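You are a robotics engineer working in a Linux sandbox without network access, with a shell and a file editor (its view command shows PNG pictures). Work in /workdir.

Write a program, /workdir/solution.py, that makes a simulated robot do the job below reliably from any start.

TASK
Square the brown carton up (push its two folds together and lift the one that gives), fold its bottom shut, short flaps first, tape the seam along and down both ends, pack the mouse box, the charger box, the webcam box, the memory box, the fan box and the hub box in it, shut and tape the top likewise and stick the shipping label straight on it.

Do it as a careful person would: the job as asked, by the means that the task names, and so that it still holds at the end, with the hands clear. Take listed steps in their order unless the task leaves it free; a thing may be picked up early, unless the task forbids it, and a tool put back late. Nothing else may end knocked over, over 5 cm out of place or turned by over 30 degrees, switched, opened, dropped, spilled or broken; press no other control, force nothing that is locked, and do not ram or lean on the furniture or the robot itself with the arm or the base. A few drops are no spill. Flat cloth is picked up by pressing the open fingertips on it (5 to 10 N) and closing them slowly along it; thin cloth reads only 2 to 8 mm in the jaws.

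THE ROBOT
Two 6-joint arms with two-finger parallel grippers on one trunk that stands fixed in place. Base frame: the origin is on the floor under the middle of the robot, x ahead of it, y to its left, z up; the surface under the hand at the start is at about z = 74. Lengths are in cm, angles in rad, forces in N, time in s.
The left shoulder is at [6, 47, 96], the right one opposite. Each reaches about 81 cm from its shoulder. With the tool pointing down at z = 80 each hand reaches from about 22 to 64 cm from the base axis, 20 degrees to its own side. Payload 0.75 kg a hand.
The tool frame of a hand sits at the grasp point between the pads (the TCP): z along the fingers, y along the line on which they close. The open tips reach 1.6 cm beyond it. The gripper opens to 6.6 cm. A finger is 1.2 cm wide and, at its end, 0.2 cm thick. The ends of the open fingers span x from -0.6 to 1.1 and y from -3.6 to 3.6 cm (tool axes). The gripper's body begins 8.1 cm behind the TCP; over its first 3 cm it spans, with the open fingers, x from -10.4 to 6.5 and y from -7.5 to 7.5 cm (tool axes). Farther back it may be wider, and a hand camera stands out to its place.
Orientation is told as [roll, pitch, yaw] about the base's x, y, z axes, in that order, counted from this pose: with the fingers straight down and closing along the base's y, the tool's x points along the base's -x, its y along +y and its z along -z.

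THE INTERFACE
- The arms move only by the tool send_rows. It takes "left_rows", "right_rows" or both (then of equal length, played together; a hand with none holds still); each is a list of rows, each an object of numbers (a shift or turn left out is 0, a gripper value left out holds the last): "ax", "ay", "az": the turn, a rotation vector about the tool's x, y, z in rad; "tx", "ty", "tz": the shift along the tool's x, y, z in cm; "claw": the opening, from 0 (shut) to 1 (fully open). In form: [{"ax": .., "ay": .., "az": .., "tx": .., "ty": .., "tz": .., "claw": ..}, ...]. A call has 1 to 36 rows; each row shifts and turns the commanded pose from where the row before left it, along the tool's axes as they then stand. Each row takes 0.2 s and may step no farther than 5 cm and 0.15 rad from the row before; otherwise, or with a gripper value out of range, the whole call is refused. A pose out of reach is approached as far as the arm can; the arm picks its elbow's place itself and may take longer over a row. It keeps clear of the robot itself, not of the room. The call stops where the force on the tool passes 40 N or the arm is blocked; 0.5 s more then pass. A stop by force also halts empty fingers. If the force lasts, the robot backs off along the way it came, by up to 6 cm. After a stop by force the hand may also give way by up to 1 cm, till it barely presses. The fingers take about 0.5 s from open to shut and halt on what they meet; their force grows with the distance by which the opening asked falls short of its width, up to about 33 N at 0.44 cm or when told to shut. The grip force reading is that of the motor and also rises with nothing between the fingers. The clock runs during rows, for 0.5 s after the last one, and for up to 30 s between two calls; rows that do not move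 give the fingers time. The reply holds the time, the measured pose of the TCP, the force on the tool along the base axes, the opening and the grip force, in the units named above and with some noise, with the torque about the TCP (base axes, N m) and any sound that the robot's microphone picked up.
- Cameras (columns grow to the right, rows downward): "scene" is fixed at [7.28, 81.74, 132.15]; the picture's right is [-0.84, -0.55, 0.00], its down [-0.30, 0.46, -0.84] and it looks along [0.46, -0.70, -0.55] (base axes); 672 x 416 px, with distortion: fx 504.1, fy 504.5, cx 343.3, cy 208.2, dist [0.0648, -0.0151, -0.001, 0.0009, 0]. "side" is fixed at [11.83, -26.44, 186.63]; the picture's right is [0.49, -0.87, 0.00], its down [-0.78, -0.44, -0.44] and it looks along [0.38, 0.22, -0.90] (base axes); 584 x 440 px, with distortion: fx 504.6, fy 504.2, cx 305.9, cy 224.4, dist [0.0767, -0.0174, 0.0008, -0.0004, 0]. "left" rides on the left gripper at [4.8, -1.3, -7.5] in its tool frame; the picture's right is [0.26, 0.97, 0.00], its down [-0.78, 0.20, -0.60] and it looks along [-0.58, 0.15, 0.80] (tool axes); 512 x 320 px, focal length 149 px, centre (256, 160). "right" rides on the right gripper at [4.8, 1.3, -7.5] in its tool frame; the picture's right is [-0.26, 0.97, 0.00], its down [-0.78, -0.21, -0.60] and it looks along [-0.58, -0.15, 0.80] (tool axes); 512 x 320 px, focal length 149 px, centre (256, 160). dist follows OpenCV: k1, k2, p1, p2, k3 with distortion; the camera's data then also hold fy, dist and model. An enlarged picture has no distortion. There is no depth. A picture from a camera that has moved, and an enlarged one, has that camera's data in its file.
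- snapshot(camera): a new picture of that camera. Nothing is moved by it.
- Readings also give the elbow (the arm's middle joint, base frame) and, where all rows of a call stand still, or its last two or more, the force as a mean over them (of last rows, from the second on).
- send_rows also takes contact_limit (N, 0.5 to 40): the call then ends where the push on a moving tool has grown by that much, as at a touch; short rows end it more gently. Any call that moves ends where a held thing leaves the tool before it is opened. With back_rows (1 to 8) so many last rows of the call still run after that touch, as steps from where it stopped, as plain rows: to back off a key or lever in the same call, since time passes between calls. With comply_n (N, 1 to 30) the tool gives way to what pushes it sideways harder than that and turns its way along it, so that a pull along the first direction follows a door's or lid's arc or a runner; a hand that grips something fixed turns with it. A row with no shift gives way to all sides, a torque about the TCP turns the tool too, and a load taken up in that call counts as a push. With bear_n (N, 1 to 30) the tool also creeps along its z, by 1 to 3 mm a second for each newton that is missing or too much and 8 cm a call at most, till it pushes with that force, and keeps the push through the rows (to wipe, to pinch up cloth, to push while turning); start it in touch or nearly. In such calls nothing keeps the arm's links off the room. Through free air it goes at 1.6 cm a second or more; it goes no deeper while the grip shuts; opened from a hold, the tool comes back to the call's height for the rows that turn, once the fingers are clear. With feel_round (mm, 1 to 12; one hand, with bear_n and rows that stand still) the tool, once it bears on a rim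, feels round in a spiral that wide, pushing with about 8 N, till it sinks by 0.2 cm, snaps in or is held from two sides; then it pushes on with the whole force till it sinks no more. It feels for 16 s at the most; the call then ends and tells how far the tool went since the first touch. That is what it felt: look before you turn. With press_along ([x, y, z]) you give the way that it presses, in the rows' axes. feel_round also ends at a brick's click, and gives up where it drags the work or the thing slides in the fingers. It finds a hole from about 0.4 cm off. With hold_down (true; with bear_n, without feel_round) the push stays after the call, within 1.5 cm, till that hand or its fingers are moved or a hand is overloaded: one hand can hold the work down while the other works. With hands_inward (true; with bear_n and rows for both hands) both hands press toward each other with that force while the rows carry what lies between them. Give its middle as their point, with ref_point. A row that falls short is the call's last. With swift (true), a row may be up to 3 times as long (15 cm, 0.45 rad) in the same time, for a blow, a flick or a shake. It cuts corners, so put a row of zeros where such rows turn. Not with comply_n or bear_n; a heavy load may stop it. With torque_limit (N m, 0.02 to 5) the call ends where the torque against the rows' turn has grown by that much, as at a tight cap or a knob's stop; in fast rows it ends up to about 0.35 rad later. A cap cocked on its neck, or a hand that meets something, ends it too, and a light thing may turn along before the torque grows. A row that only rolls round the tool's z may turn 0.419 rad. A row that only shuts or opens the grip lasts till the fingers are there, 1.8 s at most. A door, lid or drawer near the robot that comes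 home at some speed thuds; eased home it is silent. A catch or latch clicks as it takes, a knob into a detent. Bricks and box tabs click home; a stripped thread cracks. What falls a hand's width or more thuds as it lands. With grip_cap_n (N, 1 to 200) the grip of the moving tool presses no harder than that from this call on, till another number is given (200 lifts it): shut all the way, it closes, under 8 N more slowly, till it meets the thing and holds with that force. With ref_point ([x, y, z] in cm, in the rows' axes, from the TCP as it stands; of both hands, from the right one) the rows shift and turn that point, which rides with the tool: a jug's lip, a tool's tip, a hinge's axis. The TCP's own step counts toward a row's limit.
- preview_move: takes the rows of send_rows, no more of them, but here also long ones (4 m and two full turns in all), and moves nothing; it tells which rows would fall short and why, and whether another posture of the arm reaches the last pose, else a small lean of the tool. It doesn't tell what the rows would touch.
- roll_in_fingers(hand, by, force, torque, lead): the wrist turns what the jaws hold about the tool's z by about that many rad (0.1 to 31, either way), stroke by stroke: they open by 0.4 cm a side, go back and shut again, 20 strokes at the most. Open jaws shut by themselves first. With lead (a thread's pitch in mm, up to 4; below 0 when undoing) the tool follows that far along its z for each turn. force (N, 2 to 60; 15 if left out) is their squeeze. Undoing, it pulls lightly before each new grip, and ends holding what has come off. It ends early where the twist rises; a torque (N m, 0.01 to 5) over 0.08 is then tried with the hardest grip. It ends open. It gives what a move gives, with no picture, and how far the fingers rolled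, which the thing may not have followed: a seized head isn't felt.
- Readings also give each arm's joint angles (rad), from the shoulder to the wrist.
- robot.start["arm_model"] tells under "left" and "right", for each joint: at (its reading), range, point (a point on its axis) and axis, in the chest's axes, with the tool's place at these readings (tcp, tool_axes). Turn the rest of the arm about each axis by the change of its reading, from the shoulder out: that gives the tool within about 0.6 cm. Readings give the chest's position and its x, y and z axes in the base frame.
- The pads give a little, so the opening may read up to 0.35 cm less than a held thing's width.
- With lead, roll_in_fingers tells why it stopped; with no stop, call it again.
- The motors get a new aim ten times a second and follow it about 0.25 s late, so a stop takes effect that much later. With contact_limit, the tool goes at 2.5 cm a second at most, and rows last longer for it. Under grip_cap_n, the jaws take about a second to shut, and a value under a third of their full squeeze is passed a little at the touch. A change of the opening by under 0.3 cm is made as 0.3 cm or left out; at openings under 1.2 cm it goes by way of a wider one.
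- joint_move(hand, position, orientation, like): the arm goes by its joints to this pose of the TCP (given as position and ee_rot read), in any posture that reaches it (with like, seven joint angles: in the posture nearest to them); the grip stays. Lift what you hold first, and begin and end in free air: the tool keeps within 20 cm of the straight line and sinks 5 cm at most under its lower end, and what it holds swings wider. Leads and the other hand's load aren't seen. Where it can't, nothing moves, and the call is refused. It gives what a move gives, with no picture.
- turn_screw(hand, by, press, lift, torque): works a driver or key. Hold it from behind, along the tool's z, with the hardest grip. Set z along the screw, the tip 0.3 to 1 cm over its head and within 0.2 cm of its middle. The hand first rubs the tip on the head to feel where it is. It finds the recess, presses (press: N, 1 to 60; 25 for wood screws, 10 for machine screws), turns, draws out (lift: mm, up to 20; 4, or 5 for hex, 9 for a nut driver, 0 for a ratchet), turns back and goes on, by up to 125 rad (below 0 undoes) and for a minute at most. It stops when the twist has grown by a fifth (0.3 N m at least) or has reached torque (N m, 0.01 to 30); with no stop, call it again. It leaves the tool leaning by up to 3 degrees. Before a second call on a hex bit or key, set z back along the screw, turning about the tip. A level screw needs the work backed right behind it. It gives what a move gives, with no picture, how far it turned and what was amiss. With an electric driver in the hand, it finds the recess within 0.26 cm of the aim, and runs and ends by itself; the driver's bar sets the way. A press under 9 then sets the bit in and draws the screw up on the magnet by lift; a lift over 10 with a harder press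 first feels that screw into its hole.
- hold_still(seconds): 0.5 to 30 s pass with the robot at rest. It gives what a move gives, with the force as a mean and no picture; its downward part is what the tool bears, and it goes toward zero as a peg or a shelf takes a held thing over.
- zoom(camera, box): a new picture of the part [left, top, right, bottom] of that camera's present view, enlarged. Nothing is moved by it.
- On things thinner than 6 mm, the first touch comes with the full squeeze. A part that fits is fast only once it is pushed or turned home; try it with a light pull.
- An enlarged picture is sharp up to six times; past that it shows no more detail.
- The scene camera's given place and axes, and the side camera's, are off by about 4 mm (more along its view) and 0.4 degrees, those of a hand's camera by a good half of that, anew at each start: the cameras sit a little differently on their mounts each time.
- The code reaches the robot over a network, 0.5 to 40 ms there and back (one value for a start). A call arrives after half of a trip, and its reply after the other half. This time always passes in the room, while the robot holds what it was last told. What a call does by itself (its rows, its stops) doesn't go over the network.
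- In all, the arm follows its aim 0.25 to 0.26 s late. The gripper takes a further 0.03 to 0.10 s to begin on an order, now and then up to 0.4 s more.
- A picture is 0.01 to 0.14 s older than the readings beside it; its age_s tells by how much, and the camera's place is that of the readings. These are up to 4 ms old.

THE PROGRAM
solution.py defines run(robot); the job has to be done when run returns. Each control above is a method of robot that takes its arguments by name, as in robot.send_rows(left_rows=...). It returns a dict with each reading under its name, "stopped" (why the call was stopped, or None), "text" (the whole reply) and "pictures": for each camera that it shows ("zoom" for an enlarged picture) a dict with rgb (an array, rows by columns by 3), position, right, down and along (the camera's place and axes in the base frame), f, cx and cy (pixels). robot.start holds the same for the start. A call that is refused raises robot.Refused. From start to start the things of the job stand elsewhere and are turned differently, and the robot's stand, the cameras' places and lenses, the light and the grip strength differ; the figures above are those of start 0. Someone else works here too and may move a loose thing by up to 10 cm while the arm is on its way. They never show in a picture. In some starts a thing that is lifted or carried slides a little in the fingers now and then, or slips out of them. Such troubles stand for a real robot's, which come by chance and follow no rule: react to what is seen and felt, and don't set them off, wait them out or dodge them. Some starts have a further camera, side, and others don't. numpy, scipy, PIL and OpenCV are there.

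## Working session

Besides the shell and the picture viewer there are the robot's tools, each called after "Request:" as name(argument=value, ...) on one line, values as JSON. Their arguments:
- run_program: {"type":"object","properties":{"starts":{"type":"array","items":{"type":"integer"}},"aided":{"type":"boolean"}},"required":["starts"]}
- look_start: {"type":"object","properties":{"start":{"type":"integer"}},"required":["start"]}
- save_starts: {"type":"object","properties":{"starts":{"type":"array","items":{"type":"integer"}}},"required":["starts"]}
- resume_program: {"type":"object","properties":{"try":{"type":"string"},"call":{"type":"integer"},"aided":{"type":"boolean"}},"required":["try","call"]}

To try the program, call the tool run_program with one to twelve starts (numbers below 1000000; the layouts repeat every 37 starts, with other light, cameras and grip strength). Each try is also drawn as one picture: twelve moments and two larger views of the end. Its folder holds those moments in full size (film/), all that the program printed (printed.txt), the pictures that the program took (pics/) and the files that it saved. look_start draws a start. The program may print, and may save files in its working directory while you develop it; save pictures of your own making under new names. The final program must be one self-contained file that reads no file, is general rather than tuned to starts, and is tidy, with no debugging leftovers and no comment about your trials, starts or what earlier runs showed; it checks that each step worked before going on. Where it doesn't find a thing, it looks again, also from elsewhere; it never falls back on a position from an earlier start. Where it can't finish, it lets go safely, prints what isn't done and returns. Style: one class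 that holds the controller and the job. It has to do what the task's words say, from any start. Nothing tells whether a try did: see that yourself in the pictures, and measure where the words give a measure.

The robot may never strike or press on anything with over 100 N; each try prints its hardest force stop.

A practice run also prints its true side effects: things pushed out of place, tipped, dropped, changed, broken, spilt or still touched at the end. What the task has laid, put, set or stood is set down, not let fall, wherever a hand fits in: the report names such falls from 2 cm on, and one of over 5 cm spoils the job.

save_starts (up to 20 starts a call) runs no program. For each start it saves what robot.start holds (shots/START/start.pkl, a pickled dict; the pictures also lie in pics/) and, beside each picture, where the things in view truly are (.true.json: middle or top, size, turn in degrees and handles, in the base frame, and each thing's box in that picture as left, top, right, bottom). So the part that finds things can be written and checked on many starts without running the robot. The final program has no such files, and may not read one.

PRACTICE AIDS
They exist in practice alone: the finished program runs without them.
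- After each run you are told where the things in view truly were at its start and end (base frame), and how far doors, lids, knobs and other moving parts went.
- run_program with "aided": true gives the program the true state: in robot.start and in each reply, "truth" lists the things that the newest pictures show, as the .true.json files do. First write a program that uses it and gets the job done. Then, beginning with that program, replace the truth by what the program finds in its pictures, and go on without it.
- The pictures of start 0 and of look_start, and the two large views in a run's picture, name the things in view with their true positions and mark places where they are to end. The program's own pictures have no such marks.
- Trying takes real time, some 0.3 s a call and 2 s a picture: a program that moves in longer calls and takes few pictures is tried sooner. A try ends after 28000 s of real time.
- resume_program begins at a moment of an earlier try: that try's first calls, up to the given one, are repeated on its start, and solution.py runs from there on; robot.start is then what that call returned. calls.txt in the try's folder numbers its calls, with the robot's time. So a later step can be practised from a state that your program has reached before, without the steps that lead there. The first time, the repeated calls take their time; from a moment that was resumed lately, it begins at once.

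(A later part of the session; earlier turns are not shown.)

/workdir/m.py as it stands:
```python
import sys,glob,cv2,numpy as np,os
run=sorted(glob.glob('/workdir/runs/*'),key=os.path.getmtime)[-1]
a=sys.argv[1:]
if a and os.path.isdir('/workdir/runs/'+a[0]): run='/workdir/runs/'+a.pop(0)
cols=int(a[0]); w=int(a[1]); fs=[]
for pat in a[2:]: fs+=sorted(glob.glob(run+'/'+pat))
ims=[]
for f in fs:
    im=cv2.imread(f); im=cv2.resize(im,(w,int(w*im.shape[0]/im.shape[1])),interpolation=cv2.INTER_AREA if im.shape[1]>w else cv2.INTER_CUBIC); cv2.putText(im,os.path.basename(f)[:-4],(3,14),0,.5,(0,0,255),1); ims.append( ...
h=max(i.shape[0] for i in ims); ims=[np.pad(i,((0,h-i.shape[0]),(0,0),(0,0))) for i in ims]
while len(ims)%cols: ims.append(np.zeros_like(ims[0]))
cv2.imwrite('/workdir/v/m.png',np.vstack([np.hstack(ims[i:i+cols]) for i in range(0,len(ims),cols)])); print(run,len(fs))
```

```bash
cd /workdir && sed -n 279,365p runs/099_start231/log.txt | sed -E 's/ +/ /g; s/\[ /[/g; s/ \]/]/g' | cut -c1-220; ls runs/099_start231 | sed -n 1,200p | grep -E "f04[0-6].*jpg"
```

```text
STEP 8 pack the hub box call 401 t 644 real 460
 . 402 t648 r [28.3 -54. 106.3] lag[-0. -0. -0.2] F[4. -0. 2.] w0.00 travel:1104 park:1119 pack:1455
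 . 403 t651 l [56.1 56.5 83.7] lag[-0.1 0.1 -0.] F[-7. -2. 0.] w5.42 travel:1104 approach:1115 hover:1221
 406 spot hub hub [54.4 57.82 75.2] yaw 139.3 q0.97 c0.73 moved 0.1 | err [-0.2 -0.08 0.] 0.3 tilt 0 | hover:1222 close_in:1230 take_box:1394
 . 407 t652 l [56. 56.6 79.6] lag[-0.1 0.2 -0.1] F[2. -0. 3.] w5.42 close_in:1231 take_box:1394 pack:1462
 . 408 t653 l [56.1 56.2 79.6] lag[0. -0.2 -0.1] F[6. 2. -1.] w5.42 settle:995 close_in:1232 take_box:1394
 . 409 t654 l [55.9 56.5 79.7] lag[-0.2 0.1 -0.] F[-3. -0. -3.] w5.42 settle:995 close_in:1232 take_box:1394
 . 410 t655 l [56.2 56.3 79.7] lag[0.1 -0. 0.] F[-3. -1. -2.] w5.42 settle:995 close_in:1232 take_box:1394
 413 spot hub hub [54.38 57.85 75.2] yaw 139.3 q0.99 c0.78 moved 0.0 | err [-0.22 -0.05 0.] 0.3 tilt 0 | close_in:1233 take_box:1394 pack:1462
 . 414 t656 l [56. 56.3 76.3] lag[-0.1 -0.1 -0.4] F[1. -1. 2.] w5.42 take_box:1397 pack:1462
 . 415 t658 l [56. 56.3 76.2] lag[-0.1 -0.1 -0.5] F[3. 1. 6.] w3.48 grip:967 take_box:1400 pack:1462
 . 416 t659 l [56. 56.4 83.3] lag[-0.1 -0. -0.4] F[-2. -1. -3.] w3.50 take_box:1408 pack:1462
 . 417 t662 l [40.1 28.4 93.] lag[0.1 0.1 -0.] F[6. -2. -0.] w3.48 travel:1104 approach:1115 pack:1467
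 420 spot carton crate [37.7 9.33 79.2] yaw 0.3 [0. 0. 0. -89. -88.] q0.98 c0.44 moved 0.0 | err [-0.25 -0.12 0.] 0.3 bab=90 bat=-89 baw=90 frb=90 leb=90 let=0 lew=90 rit=0 | pack:1468
 . 421 t664 l [42.5 10.6 92.9] lag[-0.1 0.1 -0.1] F[-4. 7. -1.] w3.48 pack:1469
 424 gauge hub slid [-0.46 0. -0.09] [0.2 3.9 -0.1] w 3.48 | err [-2.27 2.38 3.44] -3.3 tilt 90 | pack:1470
 . 425 t666 l [43.1 10.9 82.5] lag[0.3 -0.1 0.9] F[-3. -0. 13.] w3.48 pack:1476
 . 426 t667 l [43.1 10.8 82.5] lag[0.3 -0.2 0.9] F[-2. 4. 16.] w3.48 settle:995 pack:1477
 . 427 t668 l [43. 10.8 82.4] lag[0.2 -0.2 0.8] F[-4. 6. 21.] w3.48 settle:995 pack:1477
 . 428 t669 l [43. 10.7 82.3] lag[0.2 -0.3 0.7] F[-4. 5. 27.] w3.48 settle:995 pack:1477
 STOPPED 429 stopped in row 7 (left hand): the force on the tool passed its limit at 40 N (the readings are from after the stop); the commanded pose is now the measured one
 . 429 t670 l [43.6 10.4 81.9] lag[0. 0. 0.] F[1. -0. 4.] w3.48 pack:1478
ERROR 8 429 RuntimeError('the arm stopped short (stopped in row 7 (left hand): the force on the tool passed its limit at 40 N (the readings are from after the stop); the commanded pose is now the measured one)') ['pack:1
RECOVER 429
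 . 430 t676 l [57.2 52.1 83.9] lag[0.1 -0.3 0.7] F[-8. -1. -1.] w3.48 travel:1104 approach:1115 set_box_down:1420
 . 432 t678 l [58.1 53.5 81.7] lag[1. 1. 3.5] F[-7. 2. 31.] w3.53 set_box_down:1421 free_hand:2065 recover:2078
 STOPPED 433 stopped in row 2 (left hand): the force on the tool passed its limit at 40 N (the readings are from after the stop); the commanded pose is now the measured one
 . 433 t679 l [58.1 53.4 81.7] lag[0. 0. 0.] F[-0. 1. 6.] w3.53 settle:995 set_box_down:1422 free_hand:2065
ERROR rec 433 RuntimeError('the arm stopped short (stopped in row 2 (left hand): the force on the tool passed its limit at 40 N (the readings are from after the stop); the commanded pose is now the measured one)') ['reco
RECOVER 433
 . 434 t680 l [57.6 52.4 84.1] lag[0.5 -0.1 1.] F[-1. 0. -4.] w3.53 travel:1104 approach:1115 set_box_down:1420
 . 436 t682 l [58.3 53. 81.5] lag[1.2 0.5 3.3] F[-4. 2. 26.] w3.53 set_box_down:1421 free_hand:2065 recover:2078
 . 437 t683 l [58.5 53.2 81.2] lag[1.3 0.7 3.1] F[-2. 5. 36.] w3.55 settle:995 set_box_down:1422 free_hand:2065
 STOPPED 438 stopped in row 2 (left hand): the force on the tool passed its limit at 40 N (the readings are from after the stop); the commanded pose is now the measured one
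 . 438 t684 l [58.1 52.6 81.] lag[0. 0. 0.] F[0. -1. 5.] w3.53 settle:995 set_box_down:1422 free_hand:2065
ERROR rec 438 RuntimeError('the arm stopped short (stopped in row 2 (left hand): the force on the tool passed its limit at 40 N (the readings are from after the stop); the commanded pose is now the measured one)') ['reco
RECOVER 438
 . 439 t685 l [57.7 52.4 84.4] lag[0.6 -0.1 1.2] F[-2. -0. -3.] w3.53 travel:1104 approach:1115 set_box_down:1420
 . 441 t687 l [58. 53. 80.8] lag[0.9 0.5 2.6] F[-1. 3. 23.] w3.53 set_box_down:1421 free_hand:2065 recover:2078
 . 442 t688 l [58.1 53. 80.7] lag[1. 0.6 2.5] F[-4. 5. 31.] w3.53 settle:995 set_box_down:1422 free_hand:2065
 . 443 t689 l [58. 52.9 80.4] lag[0.9 0.4 2.2] F[-4. 6. 37.] w3.53 settle:995 set_box_down:1422 free_hand:2065
 STOPPED 444 stopped in row 2 (left hand): the force on the tool passed its limit at 40 N (the readings are from after the stop); the commanded pose is now the measured one
 . 444 t690 l [57.9 52.6 80.2] lag[0. 0. 0.] F[2. -0. 5.] w3.50 settle:995 set_box_down:1422 free_hand:2065
ERROR rec 444 RuntimeError('the arm stopped short (stopped in row 2 (left hand): the force on the tool passed its limit at 40 N (the readings are from after the stop); the commanded pose is now the measured one)') ['reco
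RECOVER 444
 . 445 t691 l [57.6 52.7 84.4] lag[0.5 0.2 1.2] F[0. 2. -4.] w3.50 travel:1104 approach:1115 set_box_down:1420
 . 447 t693 l [57.7 52.8 79.9] lag[0.6 0.3 1.7] F[-0. 4. 17.] w3.53 set_box_down:1421 free_hand:2065 recover:2078
 . 448 t694 l [57.8 52.8 79.8] lag[0.7 0.4 1.6] F[-3. 4. 26.] w3.50 settle:995 set_box_down:1422 free_hand:2065
 . 449 t694 l [57.9 52.9 79.6] lag[0.8 0.4 1.4] F[0. 6. 33.] w3.53 settle:995 set_box_down:1422 free_hand:2065
 . 450 t695 l [57.9 52.9 79.5] lag[0.7 0.5 1.3] F[-1. 7. 35.] w3.53 settle:995 set_box_down:1422 free_hand:2065
 . 451 t696 l [56.6 52.2 75.4] lag[-0.5 -0.2 -0.7] F[-5. 3. 34.] w3.48 set_box_down:1423 free_hand:2065 recover:2078
 STOPPED 452 stopped in row 2 (left hand): the force on the tool passed its limit at 49 N (the readings are from after the stop); the commanded pose is now the measured one
 . 452 t697 l [56.2 52.5 75.6] lag[0. 0. 0.] F[-1. -1. -1.] w4.20 grip:967 release:975 set_box_down:1424
ERROR rec 452 RuntimeError('the arm stopped short (stopped in row 2 (left hand): the force on the tool passed its limit at 49 N (the readings are from after the stop); the commanded pose is now the measured one)') ['reco
RECOVER 452
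 . 453 t698 l [56.3 52.5 75.7] lag[0.1 0. 0.1] F[1. 1. 1.] w5.71 grip:967 release:975 free_hand:2070
 . 454 t700 l [56.6 52.1 81.5] lag[0.4 -0.1 0.9] F[-2. 1. -3.] w5.74 back_off:2055 free_hand:2071 recover:2078
 . 455 t702 l [56.4 51.7 90.5] lag[0.2 -0.2 0.9] F[-1. -1. -3.] w5.74 back_off:2055 free_hand:2071 recover:2078
 . 456 t704 r [28. -54. 111.6] lag[-0.1 -0.1 0.3] F[-4. 1. -4.] w0.00 back_off:2055 free_hand:2071 recover:2078
 . 457 t706 r [27.9 -53.9 120.6] lag[-0.3 0. 0.3] F[-3. 1. -5.] w0.00 back_off:2055 free_hand:2071 recover:2078
 . 458 t710 l [27.9 53.8 107.] lag[-0.3 -0.4 0.3] F[5. 2. 3.] w5.74 travel:1104 park:1119 recover:2079
 . 460 t713 r [28.3 -54. 106.8] lag[-0. 0. 0.3] F[5. -1. 3.] w0.00 travel:1104 park:1119 recover:2079
 463 MISS carton crate [35.71 5.39 79.2] yaw 1.3 [0. 2. 2. -92. -84.] q0.36 c0.20 moved 4.4 | | recover:2082 recover:2213 <genexpr>:2097
 465 spot carton crate [33.62 -5.91 79.2] yaw -25.8 [0. 1. -1. -89. -88.] q0.93 c0.50 moved 15.8 | | recover:2082 recover:2213 <genexpr>:2097
STEP 8 pack the hub box call 465 t 713 real 500
 . 466 t721 l [56.6 51.9 82.9] lag[-0. -0.1 -0.1] F[-8. -1. 2.] w5.42 travel:1104 approach:1115 hover:1221
 469 spot hub hub [55.95 51.43 75.17] yaw 62.1 q0.99 c0.73 moved 2.9 | | hover:1222 close_in:1230 take_box:1394
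 . 470 t722 l [55.2 49.5 83.5] lag[0.1 -0.1 -0.2] F[10. 1. -2.] w5.42 travel:1104 approach:1115 hover:1221
 473 spot hub hub [55.92 51.46 75.14] yaw 62.3 q1.00 c0.67 moved 0.0 | | hover:1222 close_in:1230 take_box:1394
 . 474 t724 l [55. 49.4 79.7] lag[0. -0.1 0.] F[2. 0. 2.] w5.42 close_in:1231 take_box:1394 pack:1462
 477 spot hub hub [55.94 51.43 75.12] yaw 61.2 q0.99 c0.67 moved 0.0 | | close_in:1233 take_box:1394 pack:1462
 . 478 t725 l [55.1 49.4 76.7] lag[0.1 -0.1 0.] F[2. 1. 2.] w5.42 take_box:1397 pack:1462
 . 479 t726 l [55. 49.4 76.6] lag[0.1 -0.1 -0.1] F[3. 0. 6.] w3.48 grip:967 take_box:1400 pack:1462
 . 480 t728 l [55. 49.4 83.6] lag[0. -0.1 -0.1] F[-1. 0. -3.] w3.48 take_box:1408 pack:1462
 . 481 t730 l [44.2 10. 92.9] lag[0.1 -0.1 -0.1] F[6. -6. -1.] w3.48 travel:1104 approach:1115 pack:1467
 484 spot carton crate [33.57 -5.9 79.2] yaw -25.8 [0. 1. -1. -89. -88.] q0.94 c0.52 moved 0.1 | err [-0.28 -0.04 0.] 0.2 bab=90 bat=-89 baw=90 frb=90 frt=-89 leb=90 let=0 lew=90 rit=0 | pack:1468
 . 485 t733 l [38.3 -6.9 93.1] lag[-0.1 0.2 0.1] F[-5. 10. -3.] w3.48 pack:1469
 488 gauge hub slid [-0.08 -0.02 -0.1] [0.4 4.6 -0.4] w 3.48 | err [-0.51 -0.1 0.03] -2.2 tilt 154 | pack:1470
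 . 489 t735 l [38.4 -7.1 82.1] lag[-0. -0.1 0.1] F[2. -3. 1.] w3.48 pack:1476
 . 490 t736 l [38.5 -6.9 81.7] lag[0.1 0.1 -0.3] F[4. -9. -2.] w3.48 settle:995 pack:1477
 . 491 t736 l [38.3 -6.9 81.8] lag[-0.1 0.2 -0.2] F[-2. 4. -2.] w3.48 settle:995 pack:1477
 . 492 t737 l [38.4 -7. 81.9] lag[-0. -0. -0.1] F[-2. 3. -2.] w3.48 settle:995 pack:1477
 . 493 t739 l [38.5 -6.9 78.] lag[0.1 0.1 -0.] F[-2. 3. 6.] w3.48 pack:1478
 . 494 t741 l [38.5 -6.9 77.5] lag[0.1 0.1 -0.5] F[-2. 5. 6.] w4.42 grip:967 release:975 pack:1481
 . 495 t743 l [38.5 -6.9 92.2] lag[0. 0.1 -0.8] F[-0. 1. -3.] w4.39 pack:1486
 . 499 t745 l [44. 10.2 92.7] lag[0. 0. -0.3] F[5. -5. 1.] w4.39 pack:1489
STEP 9 pack the fan box call 499 t 745 real 518
f0401_carton.jpg
f0406_hub.jpg
f0413_hub.jpg
f0420_carton.jpg
f0424_held.jpg
f0463_carton.jpg
f0465_carton.jpg
f0469_hub.jpg
```

```bash
cd /workdir && sed -n 465,552p runs/099_start250/log.txt | sed -E 's/ +/ /g; s/\[ /[/g; s/ \]/]/g' | cut -c1-220
```

```text
STEP 16 shut and tape the top call 659 t 972 real 638
 . 660 t976 l [51.5 22.2 90.9] lag[-0.1 0. -0.2] F[1. 1. -4.] w0.00 travel:1104 approach:1115 hover:1221
 . 662 t979 l [35.6 12.9 91.9] lag[-0. -0.1 0.1] F[1. 0. -3.] w0.00 travel:1104 approach:1115 hover:1221
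 . 663 t982 r [36. -24.7 92.1] lag[-0.2 -0. 0.2] F[1. -0. 3.] w0.00 travel:1104 approach:1115 hover:1221
 667 spot carton crate [37.89 -5.8 79.2] yaw 0.8 [0. 88. 87. -88. -88.] q0.88 c0.57 moved 0.0 | err [0.21 -0.45 0.] -0.2 bab=90 bat=-88 baw=90 frt=-87 let=88 rib=90 rit=87 riw=90 | hover:1222 close_long_flaps:1684 tape_s
 . 668 t985 l [35.5 12.9 83.1] lag[-0.1 -0.1 0.3] F[0. -0. 2.] w0.00 r [36.1 -24.7 83.2] lag[-0.1 0. 0.3] F[1. -1. 3.] w0.00 close_long_flaps:1685 tape_seam:1937
 . 669 t986 l [35.8 13.1 82.9] lag[0.2 0.1 0.1] F[1. -0. 2.] w0.00 r [36.2 -24.7 82.7] lag[0. -0. -0.1] F[1. -1. 2.] w0.00 settle:995 close_long_flaps:1686 tape_seam:1937
 . 670 t987 l [35.5 13.1 82.7] lag[-0.1 0.1 -0.2] F[1. -0. 2.] w0.00 settle:995 close_long_flaps:1686 tape_seam:1937
 . 672 t998 l [36. -2.9 85.5] lag[0.1 -0.2 0.8] F[-4. 4. 6.] w0.00 r [36.1 -10. 85.3] lag[0.1 0.5 1.6] F[-1. 1. 14.] w0.00 close_long_flaps:1687 tape_seam:1937
 . 673 t1000 l [36.2 -5.8 86.3] lag[0.3 0. 0.5] F[-5. 8. 4.] w0.00 close_long_flaps:1688 tape_seam:1937
 . 674 t1003 l [36.2 -6.3 85.3] lag[0.3 -0.5 2.1] F[-5. 8. 14.] w0.00 r [36. -12.1 87.7] lag[0. -0.1 0.2] F[4. 2. -3.] w0.00 close_long_flaps:1689 tape_seam:1937
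 . 675 t1004 r [36.1 -22.5 93.9] lag[-0.1 0.1 0.4] F[5. 1. -2.] w0.00 close_long_flaps:1691 tape_seam:1937
 678 spot carton crate [38.17 -6.1 79.2] yaw 0.0 [-0. 90. 90. 90. 90.] q0.92 c0.42 moved 0.4 | err [0.19 -0.55 0.] 0.0 bat=88 baw=90 frb=90 frt=90 let=90 rit=90 riw=90 | check_seam:1698 close_long_flaps:1694 tape_seam:19
 . 680 t1008 r [37.6 -29.4 86.2] lag[0.2 0.1 0.3] F[-5. -2. 2.] w4.58 travel:1104 approach:1115 hover:1221
 683 spot gun gun [42.19 -27.68 76.9] yaw 1.7 q0.92 c0.73 moved 0.0 | err [0.19 -0.48 0.] -0.3 tilt 0 | hover:1222 close_in:1230 grip_gun:1806
 . 684 t1010 r [37.4 -29.6 82.2] lag[-0. -0.1 0.3] F[1. 1. 3.] w4.58 close_in:1231 grip_gun:1806 take_gun:1835
 . 685 t1011 r [37.5 -29.4 81.9] lag[0. 0.1 -0.] F[-4. -2. 2.] w4.58 settle:995 close_in:1232 grip_gun:1806
 688 spot gun gun [42.2 -27.67 76.9] yaw 1.8 q0.92 c0.74 moved 0.0 | err [0.2 -0.47 0.] -0.2 tilt 0 | close_in:1233 grip_gun:1806 take_gun:1835
 . 689 t1013 r [37.2 -29.6 77.] lag[-0.2 -0. 0.1] F[2. 1. 3.] w4.58 grip_gun:1809 take_gun:1835 tape_seam:1938
 . 690 t1014 r [37.2 -29.6 76.9] lag[-0.3 -0.1 -0.] F[-4. -1. 6.] w2.17 grip:967 grip_gun:1811 take_gun:1835
 . 691 t1024 r [46.6 -26.1 118.] lag[0.1 -0.1 0.2] F[6. -0. -5.] w2.17 T0.08 h14.0 take_gun:1836 tape_seam:1938
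 . 692 t1027 r [51.3 -6.1 107.8] lag[-0.1 0. 0.7] F[-7. -3. -4.] w2.17 T0.11 h3.7 roll:1868 tape_seam:1939
 695 gauge gun slid [0.81 -0.05 -0.75] [0.2 -5.8 -0.5] w 2.17 | err [0.35 -0.96 0.] -6.5 tilt 86 | gauge_gun:1851 tape_seam:1940
 697 spot carton crate [38.19 -6.11 79.2] yaw 0.1 [-0. 90. 90. 90. 90.] q0.93 c0.57 moved 0.0 | err [0.22 -0.56 0.] 0.1 bat=88 baw=90 frb=90 frt=90 let=90 rib=90 rit=90 riw=90 | tape_seam:1941
 . 698 t1030 r [51.9 -7.5 101.2] lag[-0.1 -0.1 0.6] F[-0. -1. -2.] w2.17 T0.12 h-3.5 roll:1868 tape_end:1884 tape_seam:1942
 . 699 t1031 r [52. -7.4 100.6] lag[-0. -0. 0.] F[-8. -3. -3.] w2.17 T0.18 h-4.1 settle:995 tape_end:1885 tape_seam:1942
 . 700 t1032 r [50.9 -7.6 99.9] lag[0.3 -0.2 -0.7] F[11. 3. -7.] w2.17 T-0.32 h-4.8 tape_end:1888 tape_seam:1942
 701 heard: rip
 . 701 t1033 r [50.9 -7.7 100.3] lag[0.4 -0.3 -0.3] F[10. 3. -8.] w2.27 T-0.80 h-4.3 tape_end:1896 tape_seam:1942
 . 702 t1034 r [50.9 -7.7 100.4] lag[0.4 -0.3 -0.3] F[8. 2. -9.] w2.31 T-0.81 h-4.2 tape_end:1896 tape_seam:1942
 . 703 t1034 r [50.8 -7.7 100.4] lag[0.4 -0.3 -0.2] F[9. 3. -8.] w2.34 T-0.85 h-4.0 tape_end:1896 tape_seam:1942
 . 704 t1035 r [50.9 -7.7 100.4] lag[0.5 -0.3 -0.2] F[13. 3. -8.] w2.38 T-0.94 h-3.9 tape_end:1896 tape_seam:1942
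 707 gauge gun slid [0.13 0.19 -0.2] [-0.6 1.5 1.3] w 2.38 | err [0.41 -0.67 -0.1] 0.6 tilt 92 | gauge_gun:1851 tape_end:1897 tape_seam:1942
 . 708 t1037 r [50.8 -7.8 100.5] lag[0.5 -0.3 0.2] F[8. 2. -3.] w2.38 T-0.89 h-4.4 tape_end:1900 tape_seam:1942
 709 heard: rip, rip
 . 709 t1040 r [51. -7.7 103.3] lag[0.6 -0.3 -0.3] F[6. 0. -9.] w2.42 T-0.70 h-1.6 tape_end:1900 tape_seam:1942
 . 710 t1042 r [52.1 -7.4 105.4] lag[0.1 0. 0.3] F[-8. -4. -3.] w2.17 T0.19 h0.9 tape_end:1904 tape_seam:1942
 713 gauge gun slid [0.23 0.04 0.13] [0.5 -0.7 0.6] w 2.17 | err [0.36 -0.77 -0.08] 1.2 tilt 91 | gauge_gun:1851 tape_end:1905 tape_seam:1942
 . 714 t1044 r [48.1 -7.4 108.] lag[0.2 0.1 -0.1] F[8. 3. -7.] w2.17 T0.12 h2.9 roll:1868 tape_seam:1943
 715 heard: rip
 . 715 t1046 r [47.8 -7.4 106.1] lag[-0.1 0. 1.2] F[1. -0. 2.] w2.17 T0.13 h1.0 roll:1868 tape_seam:1944
 716 heard: rip
 . 716 t1049 r [43.2 -7.6 106.] lag[0.3 -0.1 1.7] F[6. 3. 0.] w2.17 T-0.08 h1.2 roll:1868 tape_seam:1946
 717 heard: rip
 . 717 t1052 l [36.4 0.4 85.3] lag[0.2 -0.3 1.9] F[-6. 7. 16.] w0.00 tape_seam:1948
 718 heard: rip, rip, rip
 . 718 t1056 r [27.6 -7.6 106.1] lag[0.4 -0.1 1.8] F[5. 3. 2.] w2.17 T-0.09 h1.2 roll:1868 tape_seam:1950
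 . 719 t1059 r [22.3 -7.4 106.6] lag[0.1 0.1 0.3] F[5. 3. -8.] w2.17 T0.16 h1.8 roll:1868 tape_seam:1952
 . 720 t1061 r [15.6 -7.8 103.9] lag[0.2 -0.1 0.5] F[3. 5. -6.] w2.17 T0.27 h0.8 roll:1868 tape_seam:1953
 . 721 t1063 r [9.3 -8.3 95.7] lag[0.1 -0. 0.7] F[2. 1. -1.] w2.17 T0.36 h-2.2 roll:1868 tape_end:1884 tape_seam:1954
 . 722 t1064 r [9.1 -8.3 94.8] lag[-0.1 -0. -0.2] F[0. 0. 0.] w2.17 T0.37 h-2.7 settle:995 tape_end:1885 tape_seam:1954
 . 723 t1065 r [10.2 -8.2 94.8] lag[-0.4 0. -0.1] F[-4. -3. -2.] w2.17 T0.52 h-2.8 tape_end:1888 tape_seam:1954
 724 heard: rip
 . 724 t1066 r [10.1 -8.2 94.8] lag[-0.6 0. -0.2] F[-6. -3. -0.] w2.31 T0.88 h-1.0 tape_end:1896 tape_seam:1954
 . 725 t1067 r [10.2 -8.2 94.8] lag[-0.6 0.1 -0.1] F[-6. -3. -0.] w2.42 T1.04 h0.1 tape_end:1896 tape_seam:1954
 . 726 t1068 r [10.2 -8.2 94.8] lag[-0.6 0.1 -0.1] F[-7. -3. -1.] w2.48 T1.15 h0.7 tape_end:1896 tape_seam:1954
 . 727 t1068 r [10.2 -8.2 94.8] lag[-0.7 0.1 -0.1] F[-8. -2. 0.] w2.52 T1.14 h1.3 tape_end:1896 tape_seam:1954
 . 728 t1069 r [10.1 -8.2 94.8] lag[-0.8 0.1 -0.2] F[-8. -2. -2.] w2.59 T1.28 h1.7 tape_end:1896 tape_seam:1954
 731 gauge gun slid [0.37 -0.07 0.05] [0.4 -2.6 0.1] w 2.59 | err [0.27 -0.49 -0.14] -1.5 tilt 89 | gauge_gun:1851 tape_end:1897 tape_seam:1954
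 732 heard: rip
 . 732 t1072 r [10.2 -8.2 97.2] lag[-0.7 0.1 -0.1] F[-5. 4. -12.] w2.62 T1.19 h-0.8 tape_end:1900 tape_seam:1954
 733 heard: rip, rip
 . 733 t1077 r [10.3 -8.2 93.5] lag[-0.6 0.1 0.4] F[-6. -2. 2.] w2.62 T0.98 h-4.6 tape_end:1900 tape_seam:1954
 . 734 t1078 r [9.3 -8.3 96.7] lag[0.2 -0. 0.1] F[2. 4. -12.] w2.52 T0.28 h-5.2 tape_end:1904 tape_seam:1954
 737 gauge gun slid [0.07 -0.02 -0.09] [-1. 0.6 -0.5] w 2.52 | err [0.36 -0.54 -0.21] -1.2 tilt 88 | gauge_gun:1851 tape_end:1905 tape_seam:1954
 738 heard: snap
 . 738 t1083 r [17.5 -7.7 114.2] lag[0.2 0. 0.3] F[1. 2. -9.] w2.38 T0.24 h9.3 roll:1868 tape_seam:1955
 . 739 t1084 l [36.2 11.1 93.4] lag[0. -0.1 0.] F[5. -4. -2.] w0.00 tape_seam:1956
 . 740 t1087 r [45.9 -23.7 110.7] lag[-0. -0. 0.6] F[-5. -0. -4.] w2.17 T-0.09 h12.3 tape_seam:1957
 . 741 t1091 r [46.4 -27.6 119.4] lag[0.1 -0.1 0.3] F[0. 1. -7.] w2.17 T0.22 h14.1 put_gun_back:1855 tape_seam:1958
 744 gauge gun slid [0.39 -0.01 0.41] [0.5 0. -0.4] w 2.17 | err [0.23 -0.73 -0.13] 2.1 tilt 90 | gauge_gun:1851 put_gun_back:1856 tape_seam:1958
ERROR 16 744 RuntimeError('a pose is out of reach') ['tape_seam:1958', 'put_gun_back:1857', 'move_gun:1839', 'move:1026']
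RECOVER 744
 . 745 t1093 l [36.3 15.5 96.] lag[0.1 0.1 -0.1] F[6. -3. -2.] w0.00 back_off:2055 free_hand:2071 recover:2078
 . 746 t1095 l [36.3 19.8 102.9] lag[0.1 0.1 0.] F[1. -1. -4.] w0.00 back_off:2055 free_hand:2071 recover:2078
 . 747 t1097 r [46.3 -32.5 119.1] lag[-0.1 0. 0.7] F[-5. 1. -5.] w2.17 T0.22 h14.2 back_off:2055 free_hand:2062 recover:2078
 . 748 t1098 r [46.5 -37.4 122.3] lag[0. 0.1 0.5] F[-7. 2. -6.] w2.17 T0.20 h17.3 back_off:2055 free_hand:2062 recover:2078
 . 749 t1102 r [46.4 -27.2 119.6] lag[0.2 0. 0.1] F[6. 0. -3.] w2.17 T0.10 h13.9 put_gun_back:1855 free_hand:2063 recover:2078
 752 gauge gun slid [-0.02 -0.03 0.01] [-0.6 0.1 -0.3] w 2.17 | err [0.24 -0.84 -0.04] 6.0 tilt 90 | gauge_gun:1851 put_gun_back:1856 free_hand:2063
ERROR rec 752 RuntimeError('a pose is out of reach') ['recover:2078', 'free_hand:2063', 'put_gun_back:1857', 'move_gun:1839', 'move:1026']
RECOVER 752
 . 753 t1104 l [36.3 24. 105.5] lag[0.1 0.2 -0.] F[0. -0. -4.] w0.00 back_off:2055 free_hand:2071 recover:2078
 . 754 t1106 l [36.2 28.3 112.3] lag[0.1 0.2 0.] F[1. 0. -3.] w0.00 back_off:2055 free_hand:2071 recover:2078
 . 755 t1108 r [46.4 -32.1 119.3] lag[0. 0.1 0.5] F[-6. 2. -5.] w2.17 T0.19 h13.7 back_off:2055 free_hand:2062 recover:2078
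 . 756 t1109 r [46.5 -37.1 122.8] lag[0. 0. 0.6] F[-6. 2. -6.] w2.17 T0.18 h17.1 back_off:2055 free_hand:2062 recover:2078
 . 757 t1113 r [46.3 -27.2 119.6] lag[0.1 -0.1 0.2] F[8. -0. -4.] w2.17 T0.12 h14.0 put_gun_back:1855 free_hand:2063 recover:2078
 760 gauge gun slid [0.01 -0.05 -0.06] [-0.2 0. -0.3] w 2.17 | err [0.23 -0.79 -0.09] 5.3 tilt 89 | gauge_gun:1851 put_gun_back:1856 free_hand:2063
ERROR rec 760 RuntimeError('a pose is out of reach') ['recover:2078', 'free_hand:2063', 'put_gun_back:1857', 'move_gun:1839', 'move:1026']
```

```bash
cd /workdir && python3 m.py 099_start231 1 1300 f0413_hub.jpg f0420_carton.jpg f0424_held.jpg f0465_carton.jpg; sed -n 177,215p runs/099_start252/log.txt | sed -E 's/ +/ /g; s/\[ /[/g; s/ \]/]/g' | cut -c1-220; sed -n 472,512p runs/099_start252/log.txt | sed -E 's/ +/ /g; s/\[ /[/g; s/ \]/]/g' | cut -c1-220
```

```text
/workdir/runs/099_start231 4
STEP 5 shut and tape the bottom call 262 t 423 real 311
 . 263 t427 l [35.6 8.3 107.4] lag[0.1 0.1 -0.] F[6. -4. 1.] w0.00 travel:1104 approach:1115 hover:1221
 . 264 t430 r [35.8 -18.7 107.8] lag[0.1 0.1 0.] F[-5. -2. -1.] w0.00 travel:1104 approach:1115 hover:1221
 268 spot carton tube [37.46 -5.24 87.1] yaw 0.2 [2. 88. 94. 0. 0.] q0.87 c0.65 moved 0.1 | err [0.04 -0.49 0.] -0.8 bab=-0 bat=0 baw=92 frb=0 leb=86 lew=88 rib=86 riw=88 | hover:1222 close_long_flaps:1684 tape_seam:1937
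 . 269 t432 l [35.3 5.9 100.] lag[-0.1 0.1 0.] F[0. -1. 2.] w0.00 r [35.3 -16.4 100.2] lag[-0.2 -0.1 -0.1] F[1. 0. 2.] w0.00 close_long_flaps:1685 tape_seam:1937
 . 270 t433 r [35.5 -16.2 100.1] lag[-0. 0.1 -0.1] F[-4. -3. -0.] w0.00 settle:995 close_long_flaps:1686 tape_seam:1937
 . 271 t437 l [35.6 -2.2 93.4] lag[0.2 -0.1 0.8] F[4. -0. 6.] w0.00 r [35.6 -9.4 93.3] lag[0.1 0.5 1.7] F[-2. 3. 15.] w0.00 close_long_flaps:1687 tape_seam:1937
 . 272 t439 l [35.6 -5.2 94.1] lag[0.1 0.1 0.4] F[-4. 7. 4.] w0.00 close_long_flaps:1688 tape_seam:1937
 . 273 t442 l [35.6 -5.6 93.1] lag[0.1 -0.3 2.1] F[1. 0. 13.] w0.00 r [35.4 -11.6 95.1] lag[-0.1 -0.1 -0.3] F[3. 3. -3.] w0.00 close_long_flaps:1689 tape_seam:1937
 . 274 t443 r [35.5 -22. 101.1] lag[0. -0.1 -0.3] F[5. 2. -1.] w0.00 close_long_flaps:1691 tape_seam:1937
 277 spot carton tube [37.47 -5.74 87.1] yaw -0.2 [1. 90. 90. 90. 90.] q0.87 c0.67 moved 0.5 | err [0.04 -0.49 0.] -0.2 bab=89 baw=91 frb=90 frt=4 leb=90 lew=89 rib=90 riw=89 | check_seam:1698 close_long_flaps:1694 tape_
 . 279 t447 r [38.4 -22.5 85.9] lag[0.1 -0.1 -0.] F[-3. -4. -0.] w4.58 travel:1104 approach:1115 hover:1221
 282 spot gun gun [43.08 -23.1 76.9] yaw 3.5 q0.91 c0.38 moved 2.2 | err [0.08 -0.5 0.] -0.5 tilt 0 | hover:1222 close_in:1230 grip_gun:1806
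 . 283 t448 r [38.5 -25.2 85.7] lag[0.1 -0.1 -0.2] F[4. 2. -2.] w4.58 travel:1104 approach:1115 hover:1221
 286 spot gun gun [43.06 -23.1 76.9] yaw 3.6 q0.92 c0.37 moved 0.0 | err [0.06 -0.5 0.] -0.4 tilt 0 | hover:1222 close_in:1230 grip_gun:1806
 . 287 t450 r [38.5 -25.1 82.] lag[0.2 0. 0.1] F[0. 2. 8.] w4.55 close_in:1231 grip_gun:1806 take_gun:1835
 . 288 t451 r [38.4 -25. 81.8] lag[0.1 0.1 -0.1] F[2. 2. 5.] w4.55 settle:995 close_in:1232 grip_gun:1806
 291 spot gun gun [43.05 -23.1 76.9] yaw 3.6 q0.92 c0.36 moved 0.0 | err [0.05 -0.5 0.] -0.4 tilt 0 | close_in:1233 grip_gun:1806 take_gun:1835
 . 292 t453 r [38.7 -24. 78.] lag[0.4 1.1 1.1] F[2. 11. 15.] w4.40 grip_gun:1809 take_gun:1835 tape_seam:1938
 . 293 t454 r [38.8 -24. 77.9] lag[0.4 1.1 1.] F[4. 19. 22.] w4.28 settle:995 grip_gun:1810 take_gun:1835
 STOPPED 294 stopped in row 2 (right hand): the force on the tool passed its limit at 42 N (the readings are from after the stop); the commanded pose is now the measured one
 . 294 t455 r [38.7 -23.9 78.] lag[0. 0. 0.] F[-2. 3. 2.] w4.53 settle:995 grip_gun:1810 take_gun:1835
ERROR 5 294 RuntimeError('the arm stopped short (stopped in row 2 (right hand): the force on the tool passed its limit at 42 N (the readings are from after the stop); the commanded pose is now the measured one)') ['tape_
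RECOVER 294
 . 295 t456 l [35.6 -1.4 96.9] lag[0.2 -0.1 1.3] F[4. -7. -0.] w0.00 back_off:2055 free_hand:2071 recover:2078
 . 296 t458 l [35.3 3. 103.2] lag[-0.1 0. 1.] F[3. -5. -1.] w0.00 back_off:2055 free_hand:2071 recover:2078
 . 297 t460 r [38.6 -23.6 78.] lag[-0.1 0.3 0.] F[3. 9. 0.] w5.55 grip:967 release:975 free_hand:2070
 . 298 t461 r [39. -24. 83.6] lag[0.4 -0. 0.7] F[0. -0. -4.] w5.67 back_off:2055 free_hand:2071 recover:2078
 . 299 t463 r [38.8 -24.4 92.5] lag[0.4 -0.2 0.6] F[0. 0. -4.] w5.67 back_off:2055 free_hand:2071 recover:2078
 . 300 t467 l [28.7 53.7 106.8] lag[-0.3 0.4 0.1] F[5. 2. 3.] w0.00 travel:1104 park:1119 recover:2079
 . 302 t471 r [27.8 -55.4 106.9] lag[-0.4 -0.2 0.2] F[5. -1. 2.] w5.67 travel:1104 park:1119 recover:2079
 305 spot carton tube [37.39 -2.56 87.1] yaw -2.4 [1. 90. 78. 52. 53.] q0.94 c0.66 moved 3.2 | err [0.05 -0.4 0.] -0.4 frb=53 frt=1 leb=88 rib=88 riw=89 | recover:2082 recover:2213 <genexpr>:2097
STEP 5 shut and tape the bottom call 305 t 471 real 349
 . 306 t478 l [35.9 11. 107.4] lag[-0.1 -0.1 -0.1] F[-5. 3. -1.] w0.00 travel:1104 approach:1115 hover:1221
 . 307 t481 r [34.6 -16.1 107.3] lag[-0.2 -0.1 -0.5] F[-1. -1. 1.] w0.00 travel:1104 approach:1115 hover:1221
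 311 spot carton tube [37.37 -2.58 87.1] yaw -2.5 [1. 90. 78. 52. 53.] q0.85 c0.57 moved 0.0 | err [0. -0.41 0.] -0.5 bab=52 baw=91 frb=53 frt=1 leb=88 lew=89 rib=88 riw=89 | hover:1222 close_long_flaps:1684 tape_seam:19
 . 312 t483 l [35.7 8.5 100.2] lag[-0.2 -0. 0.2] F[2. -0. 2.] w0.00 r [34.8 -13.5 100.3] lag[-0.1 0. -0.] F[1. 0. 3.] w0.00 close_long_flaps:1685 tape_seam:1937
 . 313 t484 l [35.8 8.6 99.7] lag[-0. 0. -0.3] F[-6. 3. -1.] w0.00 settle:995 close_long_flaps:1686 tape_seam:1937
 . 314 t485 l [35.9 8.4 99.9] lag[0.1 -0.1 -0.] F[-2. 2. -2.] w0.00 settle:995 close_long_flaps:1686 tape_seam:1937
STEP 16 shut and tape the top call 675 t 971 real 648
 . 676 t976 l [35.5 13.7 91.8] lag[0.1 -0.2 -0.] F[1. 0. -4.] w0.00 travel:1104 approach:1115 hover:1221
 . 677 t979 r [36. -23.8 91.7] lag[-0.2 0. -0.2] F[1. -0. 3.] w0.00 travel:1104 approach:1115 hover:1221
 681 spot carton crate [37.8 -4.94 79.2] yaw 1.2 [0. 89. 90. -88. -91.] q0.88 c0.57 moved 0.0 | err [-0.03 -0.39 0.] 0.2 bab=90 bat=-88 baw=91 frt=-90 let=89 rib=90 rit=90 riw=89 | hover:1222 close_long_flaps:1684 tape_s
 . 682 t981 l [35.6 13.7 83.2] lag[0.2 -0.2 0.3] F[2. -1. 2.] w0.00 r [36. -23.8 82.8] lag[-0.2 -0. -0.1] F[2. 1. 2.] w0.00 close_long_flaps:1685 tape_seam:1937
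 . 683 t982 l [35.5 13.9 82.7] lag[0.1 0.1 -0.2] F[0. -1. 2.] w0.00 r [36.3 -23.9 82.8] lag[0.1 -0.1 -0.] F[-4. 0. 1.] w0.00 settle:995 close_long_flaps:1686 tape_seam:1937
 . 684 t983 l [35.1 14. 82.5] lag[-0.3 0.1 -0.3] F[-2. -0. -4.] w0.00 settle:995 close_long_flaps:1686 tape_seam:1937
 . 685 t984 l [35.3 13.9 82.6] lag[-0.1 0. -0.2] F[-1. 1. -4.] w0.00 r [36. -23.7 82.7] lag[-0.3 0.1 -0.1] F[4. 1. -2.] w0.00 settle:995 close_long_flaps:1686 tape_seam:1937
 . 687 t995 l [35.9 -2.3 85.6] lag[0.2 -0.5 0.9] F[-2. 4. 6.] w0.00 r [35.9 -9. 85.3] lag[-0. 0.7 1.6] F[-4. -3. 17.] w0.00 close_long_flaps:1687 tape_seam:1937
 . 688 t997 l [36. -5.1 86.1] lag[0.2 -0.1 0.3] F[-4. 7. 5.] w0.00 close_long_flaps:1688 tape_seam:1937
 . 689 t999 l [36.2 -5.6 85.2] lag[0.4 -0.6 2.] F[-5. 10. 15.] w0.00 r [35.7 -11.2 87.1] lag[-0.2 -0.1 -0.4] F[3. 3. -4.] w0.00 close_long_flaps:1689 tape_seam:1937
 . 690 t1001 r [35.9 -21.6 93.1] lag[-0.2 0.1 -0.4] F[5. 1. -3.] w0.00 close_long_flaps:1691 tape_seam:1937
 693 spot carton crate [38.15 -4.9 79.2] yaw 0.3 [-1. 90. 90. 90. 90.] q0.90 c0.58 moved 0.4 | err [0.04 -0.55 0.] -0.7 bat=88 baw=91 frb=90 frt=90 let=90 rib=90 rit=90 riw=89 | check_seam:1698 close_long_flaps:1694 tape
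 . 695 t1005 r [38.6 -22. 85.7] lag[-0.1 0.2 -0.2] F[-3. -2. 1.] w4.63 travel:1104 approach:1115 hover:1221
 698 spot gun gun [43.57 -20.86 76.9] yaw -2.3 q0.93 c0.55 moved 0.1 | err [0.07 -0.56 0.] -0.3 tilt 0 | hover:1222 close_in:1230 grip_gun:1806
 . 699 t1006 r [38.6 -22.4 81.8] lag[-0.1 -0.1 -0.1] F[1. 2. 1.] w4.63 close_in:1231 grip_gun:1806 take_gun:1835
 . 700 t1007 r [38.8 -22.4 81.8] lag[0.1 -0.1 -0.1] F[-4. -4. 2.] w4.63 settle:995 close_in:1232 grip_gun:1806
 703 spot gun gun [43.57 -20.84 76.9] yaw -2.4 q0.89 c0.59 moved 0.0 | err [0.07 -0.54 0.] -0.4 tilt 0 | close_in:1233 grip_gun:1806 take_gun:1835
 . 704 t1009 r [38.5 -22.5 76.9] lag[-0.2 -0.1 -0.] F[1. 0. 2.] w4.63 grip_gun:1809 take_gun:1835 tape_seam:1938
 . 705 t1011 r [38.5 -22.5 76.8] lag[-0.2 -0.1 -0.1] F[1. 1. 11.] w2.17 grip:967 grip_gun:1811 take_gun:1835
 STOPPED 706 stopped in row 21 (right hand): the held thing left the tool; the commanded pose is now the measured one
 . 706 t1017 r [26.9 -22.2 97.5] lag[0. 0. 0.] F[1. 1. 1.] w0.00 T0.04 h-4.6 take_gun:1836 tape_seam:1938
ERROR 16 706 RuntimeError('the arm stopped short (stopped in row 21 (right hand): the held thing left the tool; the commanded pose is now the measured one)') ['tape_seam:1938', 'take_gun:1836', 'move_gun:1839', 'move:102
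RECOVER 706
 . 707 t1019 l [36.1 -1.9 89.5] lag[-0. -0.5 1.7] F[2. -8. 1.] w0.00 back_off:2055 free_hand:2071 recover:2078
 . 708 t1021 l [36.1 2.9 95.4] lag[0.2 -0. 1.] F[6. -5. -2.] w0.00 back_off:2055 free_hand:2071 recover:2078
 . 709 t1022 r [26.8 -22.2 98.] lag[-0. 0. 0.5] F[3. 2. -2.] w1.50 grip:967 release:975 free_hand:2070
 . 711 t1025 r [28.2 -55.2 107.1] lag[0. -0.1 0.3] F[5. -1. 2.] w1.50 travel:1104 park:1119 find_fallen:1204
 714 MISS gun gun [16.72 -16.37 76.9] yaw -91.8 q0.71 c0.01 moved 12.8 | err [-5.98 0.43 -4.4] -77.8 tilt 90 | find_fallen:1210 free_hand:2073 recover:2078
 714 MISS gun gun [21.98 -17.77 77.8] yaw 160.1 q0.63 c0.14 moved 7.3 | err [-0.72 -0.97 -3.5] 174.1 tilt 90 | find_fallen:1210 free_hand:2073 recover:2078
 714 MISS gun gun [23.7 -23. 80.1] yaw 170.9 q0.46 c0.31 moved 5.9 | err [1. -6.2 -1.2] -175.1 tilt 90 | find_fallen:1210 free_hand:2073 recover:2078
 714 MISS gun gun [18.83 -14.21 81.4] yaw -92.1 q0.39 c0.33 moved 11.7 | err [-3.87 2.59 0.1] -78.1 tilt 90 | find_fallen:1210 free_hand:2073 recover:2078
 . 715 t1032 l [28.7 53.5 106.7] lag[-0.3 0.2 0.] F[5. 1. 2.] w0.00 travel:1104 park:1119 recover:2079
 718 spot carton crate [38.01 -2.93 79.2] yaw -1.1 [-1. 86. 89. 72. 84.] q0.79 c0.31 moved 2.0 | err [0.09 -0.38 0.] -0.1 bab=90 bat=28 baw=91 frt=29 let=89 rit=90 riw=89 | recover:2082 recover:2213 <genexpr>:2097
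STEP 16 shut and tape the top call 718 t 1033 real 700
 . 719 t1040 l [36.3 10.6 99.8] lag[-0. -0.1 0.2] F[-3. 2. 0.] w0.00 travel:1104 approach:1115 hover:1221
 . 720 t1044 r [35.7 -16.3 99.7] lag[-0. 0.1 -0.2] F[1. -1. 2.] w0.00 travel:1104 approach:1115 hover:1221
 724 spot carton crate [37.91 -2.89 79.2] yaw -1.1 [-1. 86. 89. 72. 84.] q0.71 c0.35 moved 0.1 | err [-0.01 -0.34 0.] -0.1 bab=90 bat=28 baw=91 frt=29 let=89 rit=90 riw=89 | hover:1222 close_long_flaps:1684 tape_seam:193
 . 725 t1046 l [36. 8. 92.2] lag[-0.1 -0.1 0.2] F[1. -2. 2.] w0.00 r [35.6 -13.8 92.4] lag[-0.1 0.1 0.] F[1. -1. 3.] w0.00 close_long_flaps:1685 tape_seam:1937
 . 726 t1047 l [36.1 8.3 91.8] lag[-0. 0.1 -0.2] F[-1. -1. 2.] w0.00 settle:995 close_long_flaps:1686 tape_seam:1937
 . 727 t1048 l [36.2 8.1 92.2] lag[0. -0. 0.1] F[-0. 1. -0.] w0.00 settle:995 close_long_flaps:1686 tape_seam:1937
```

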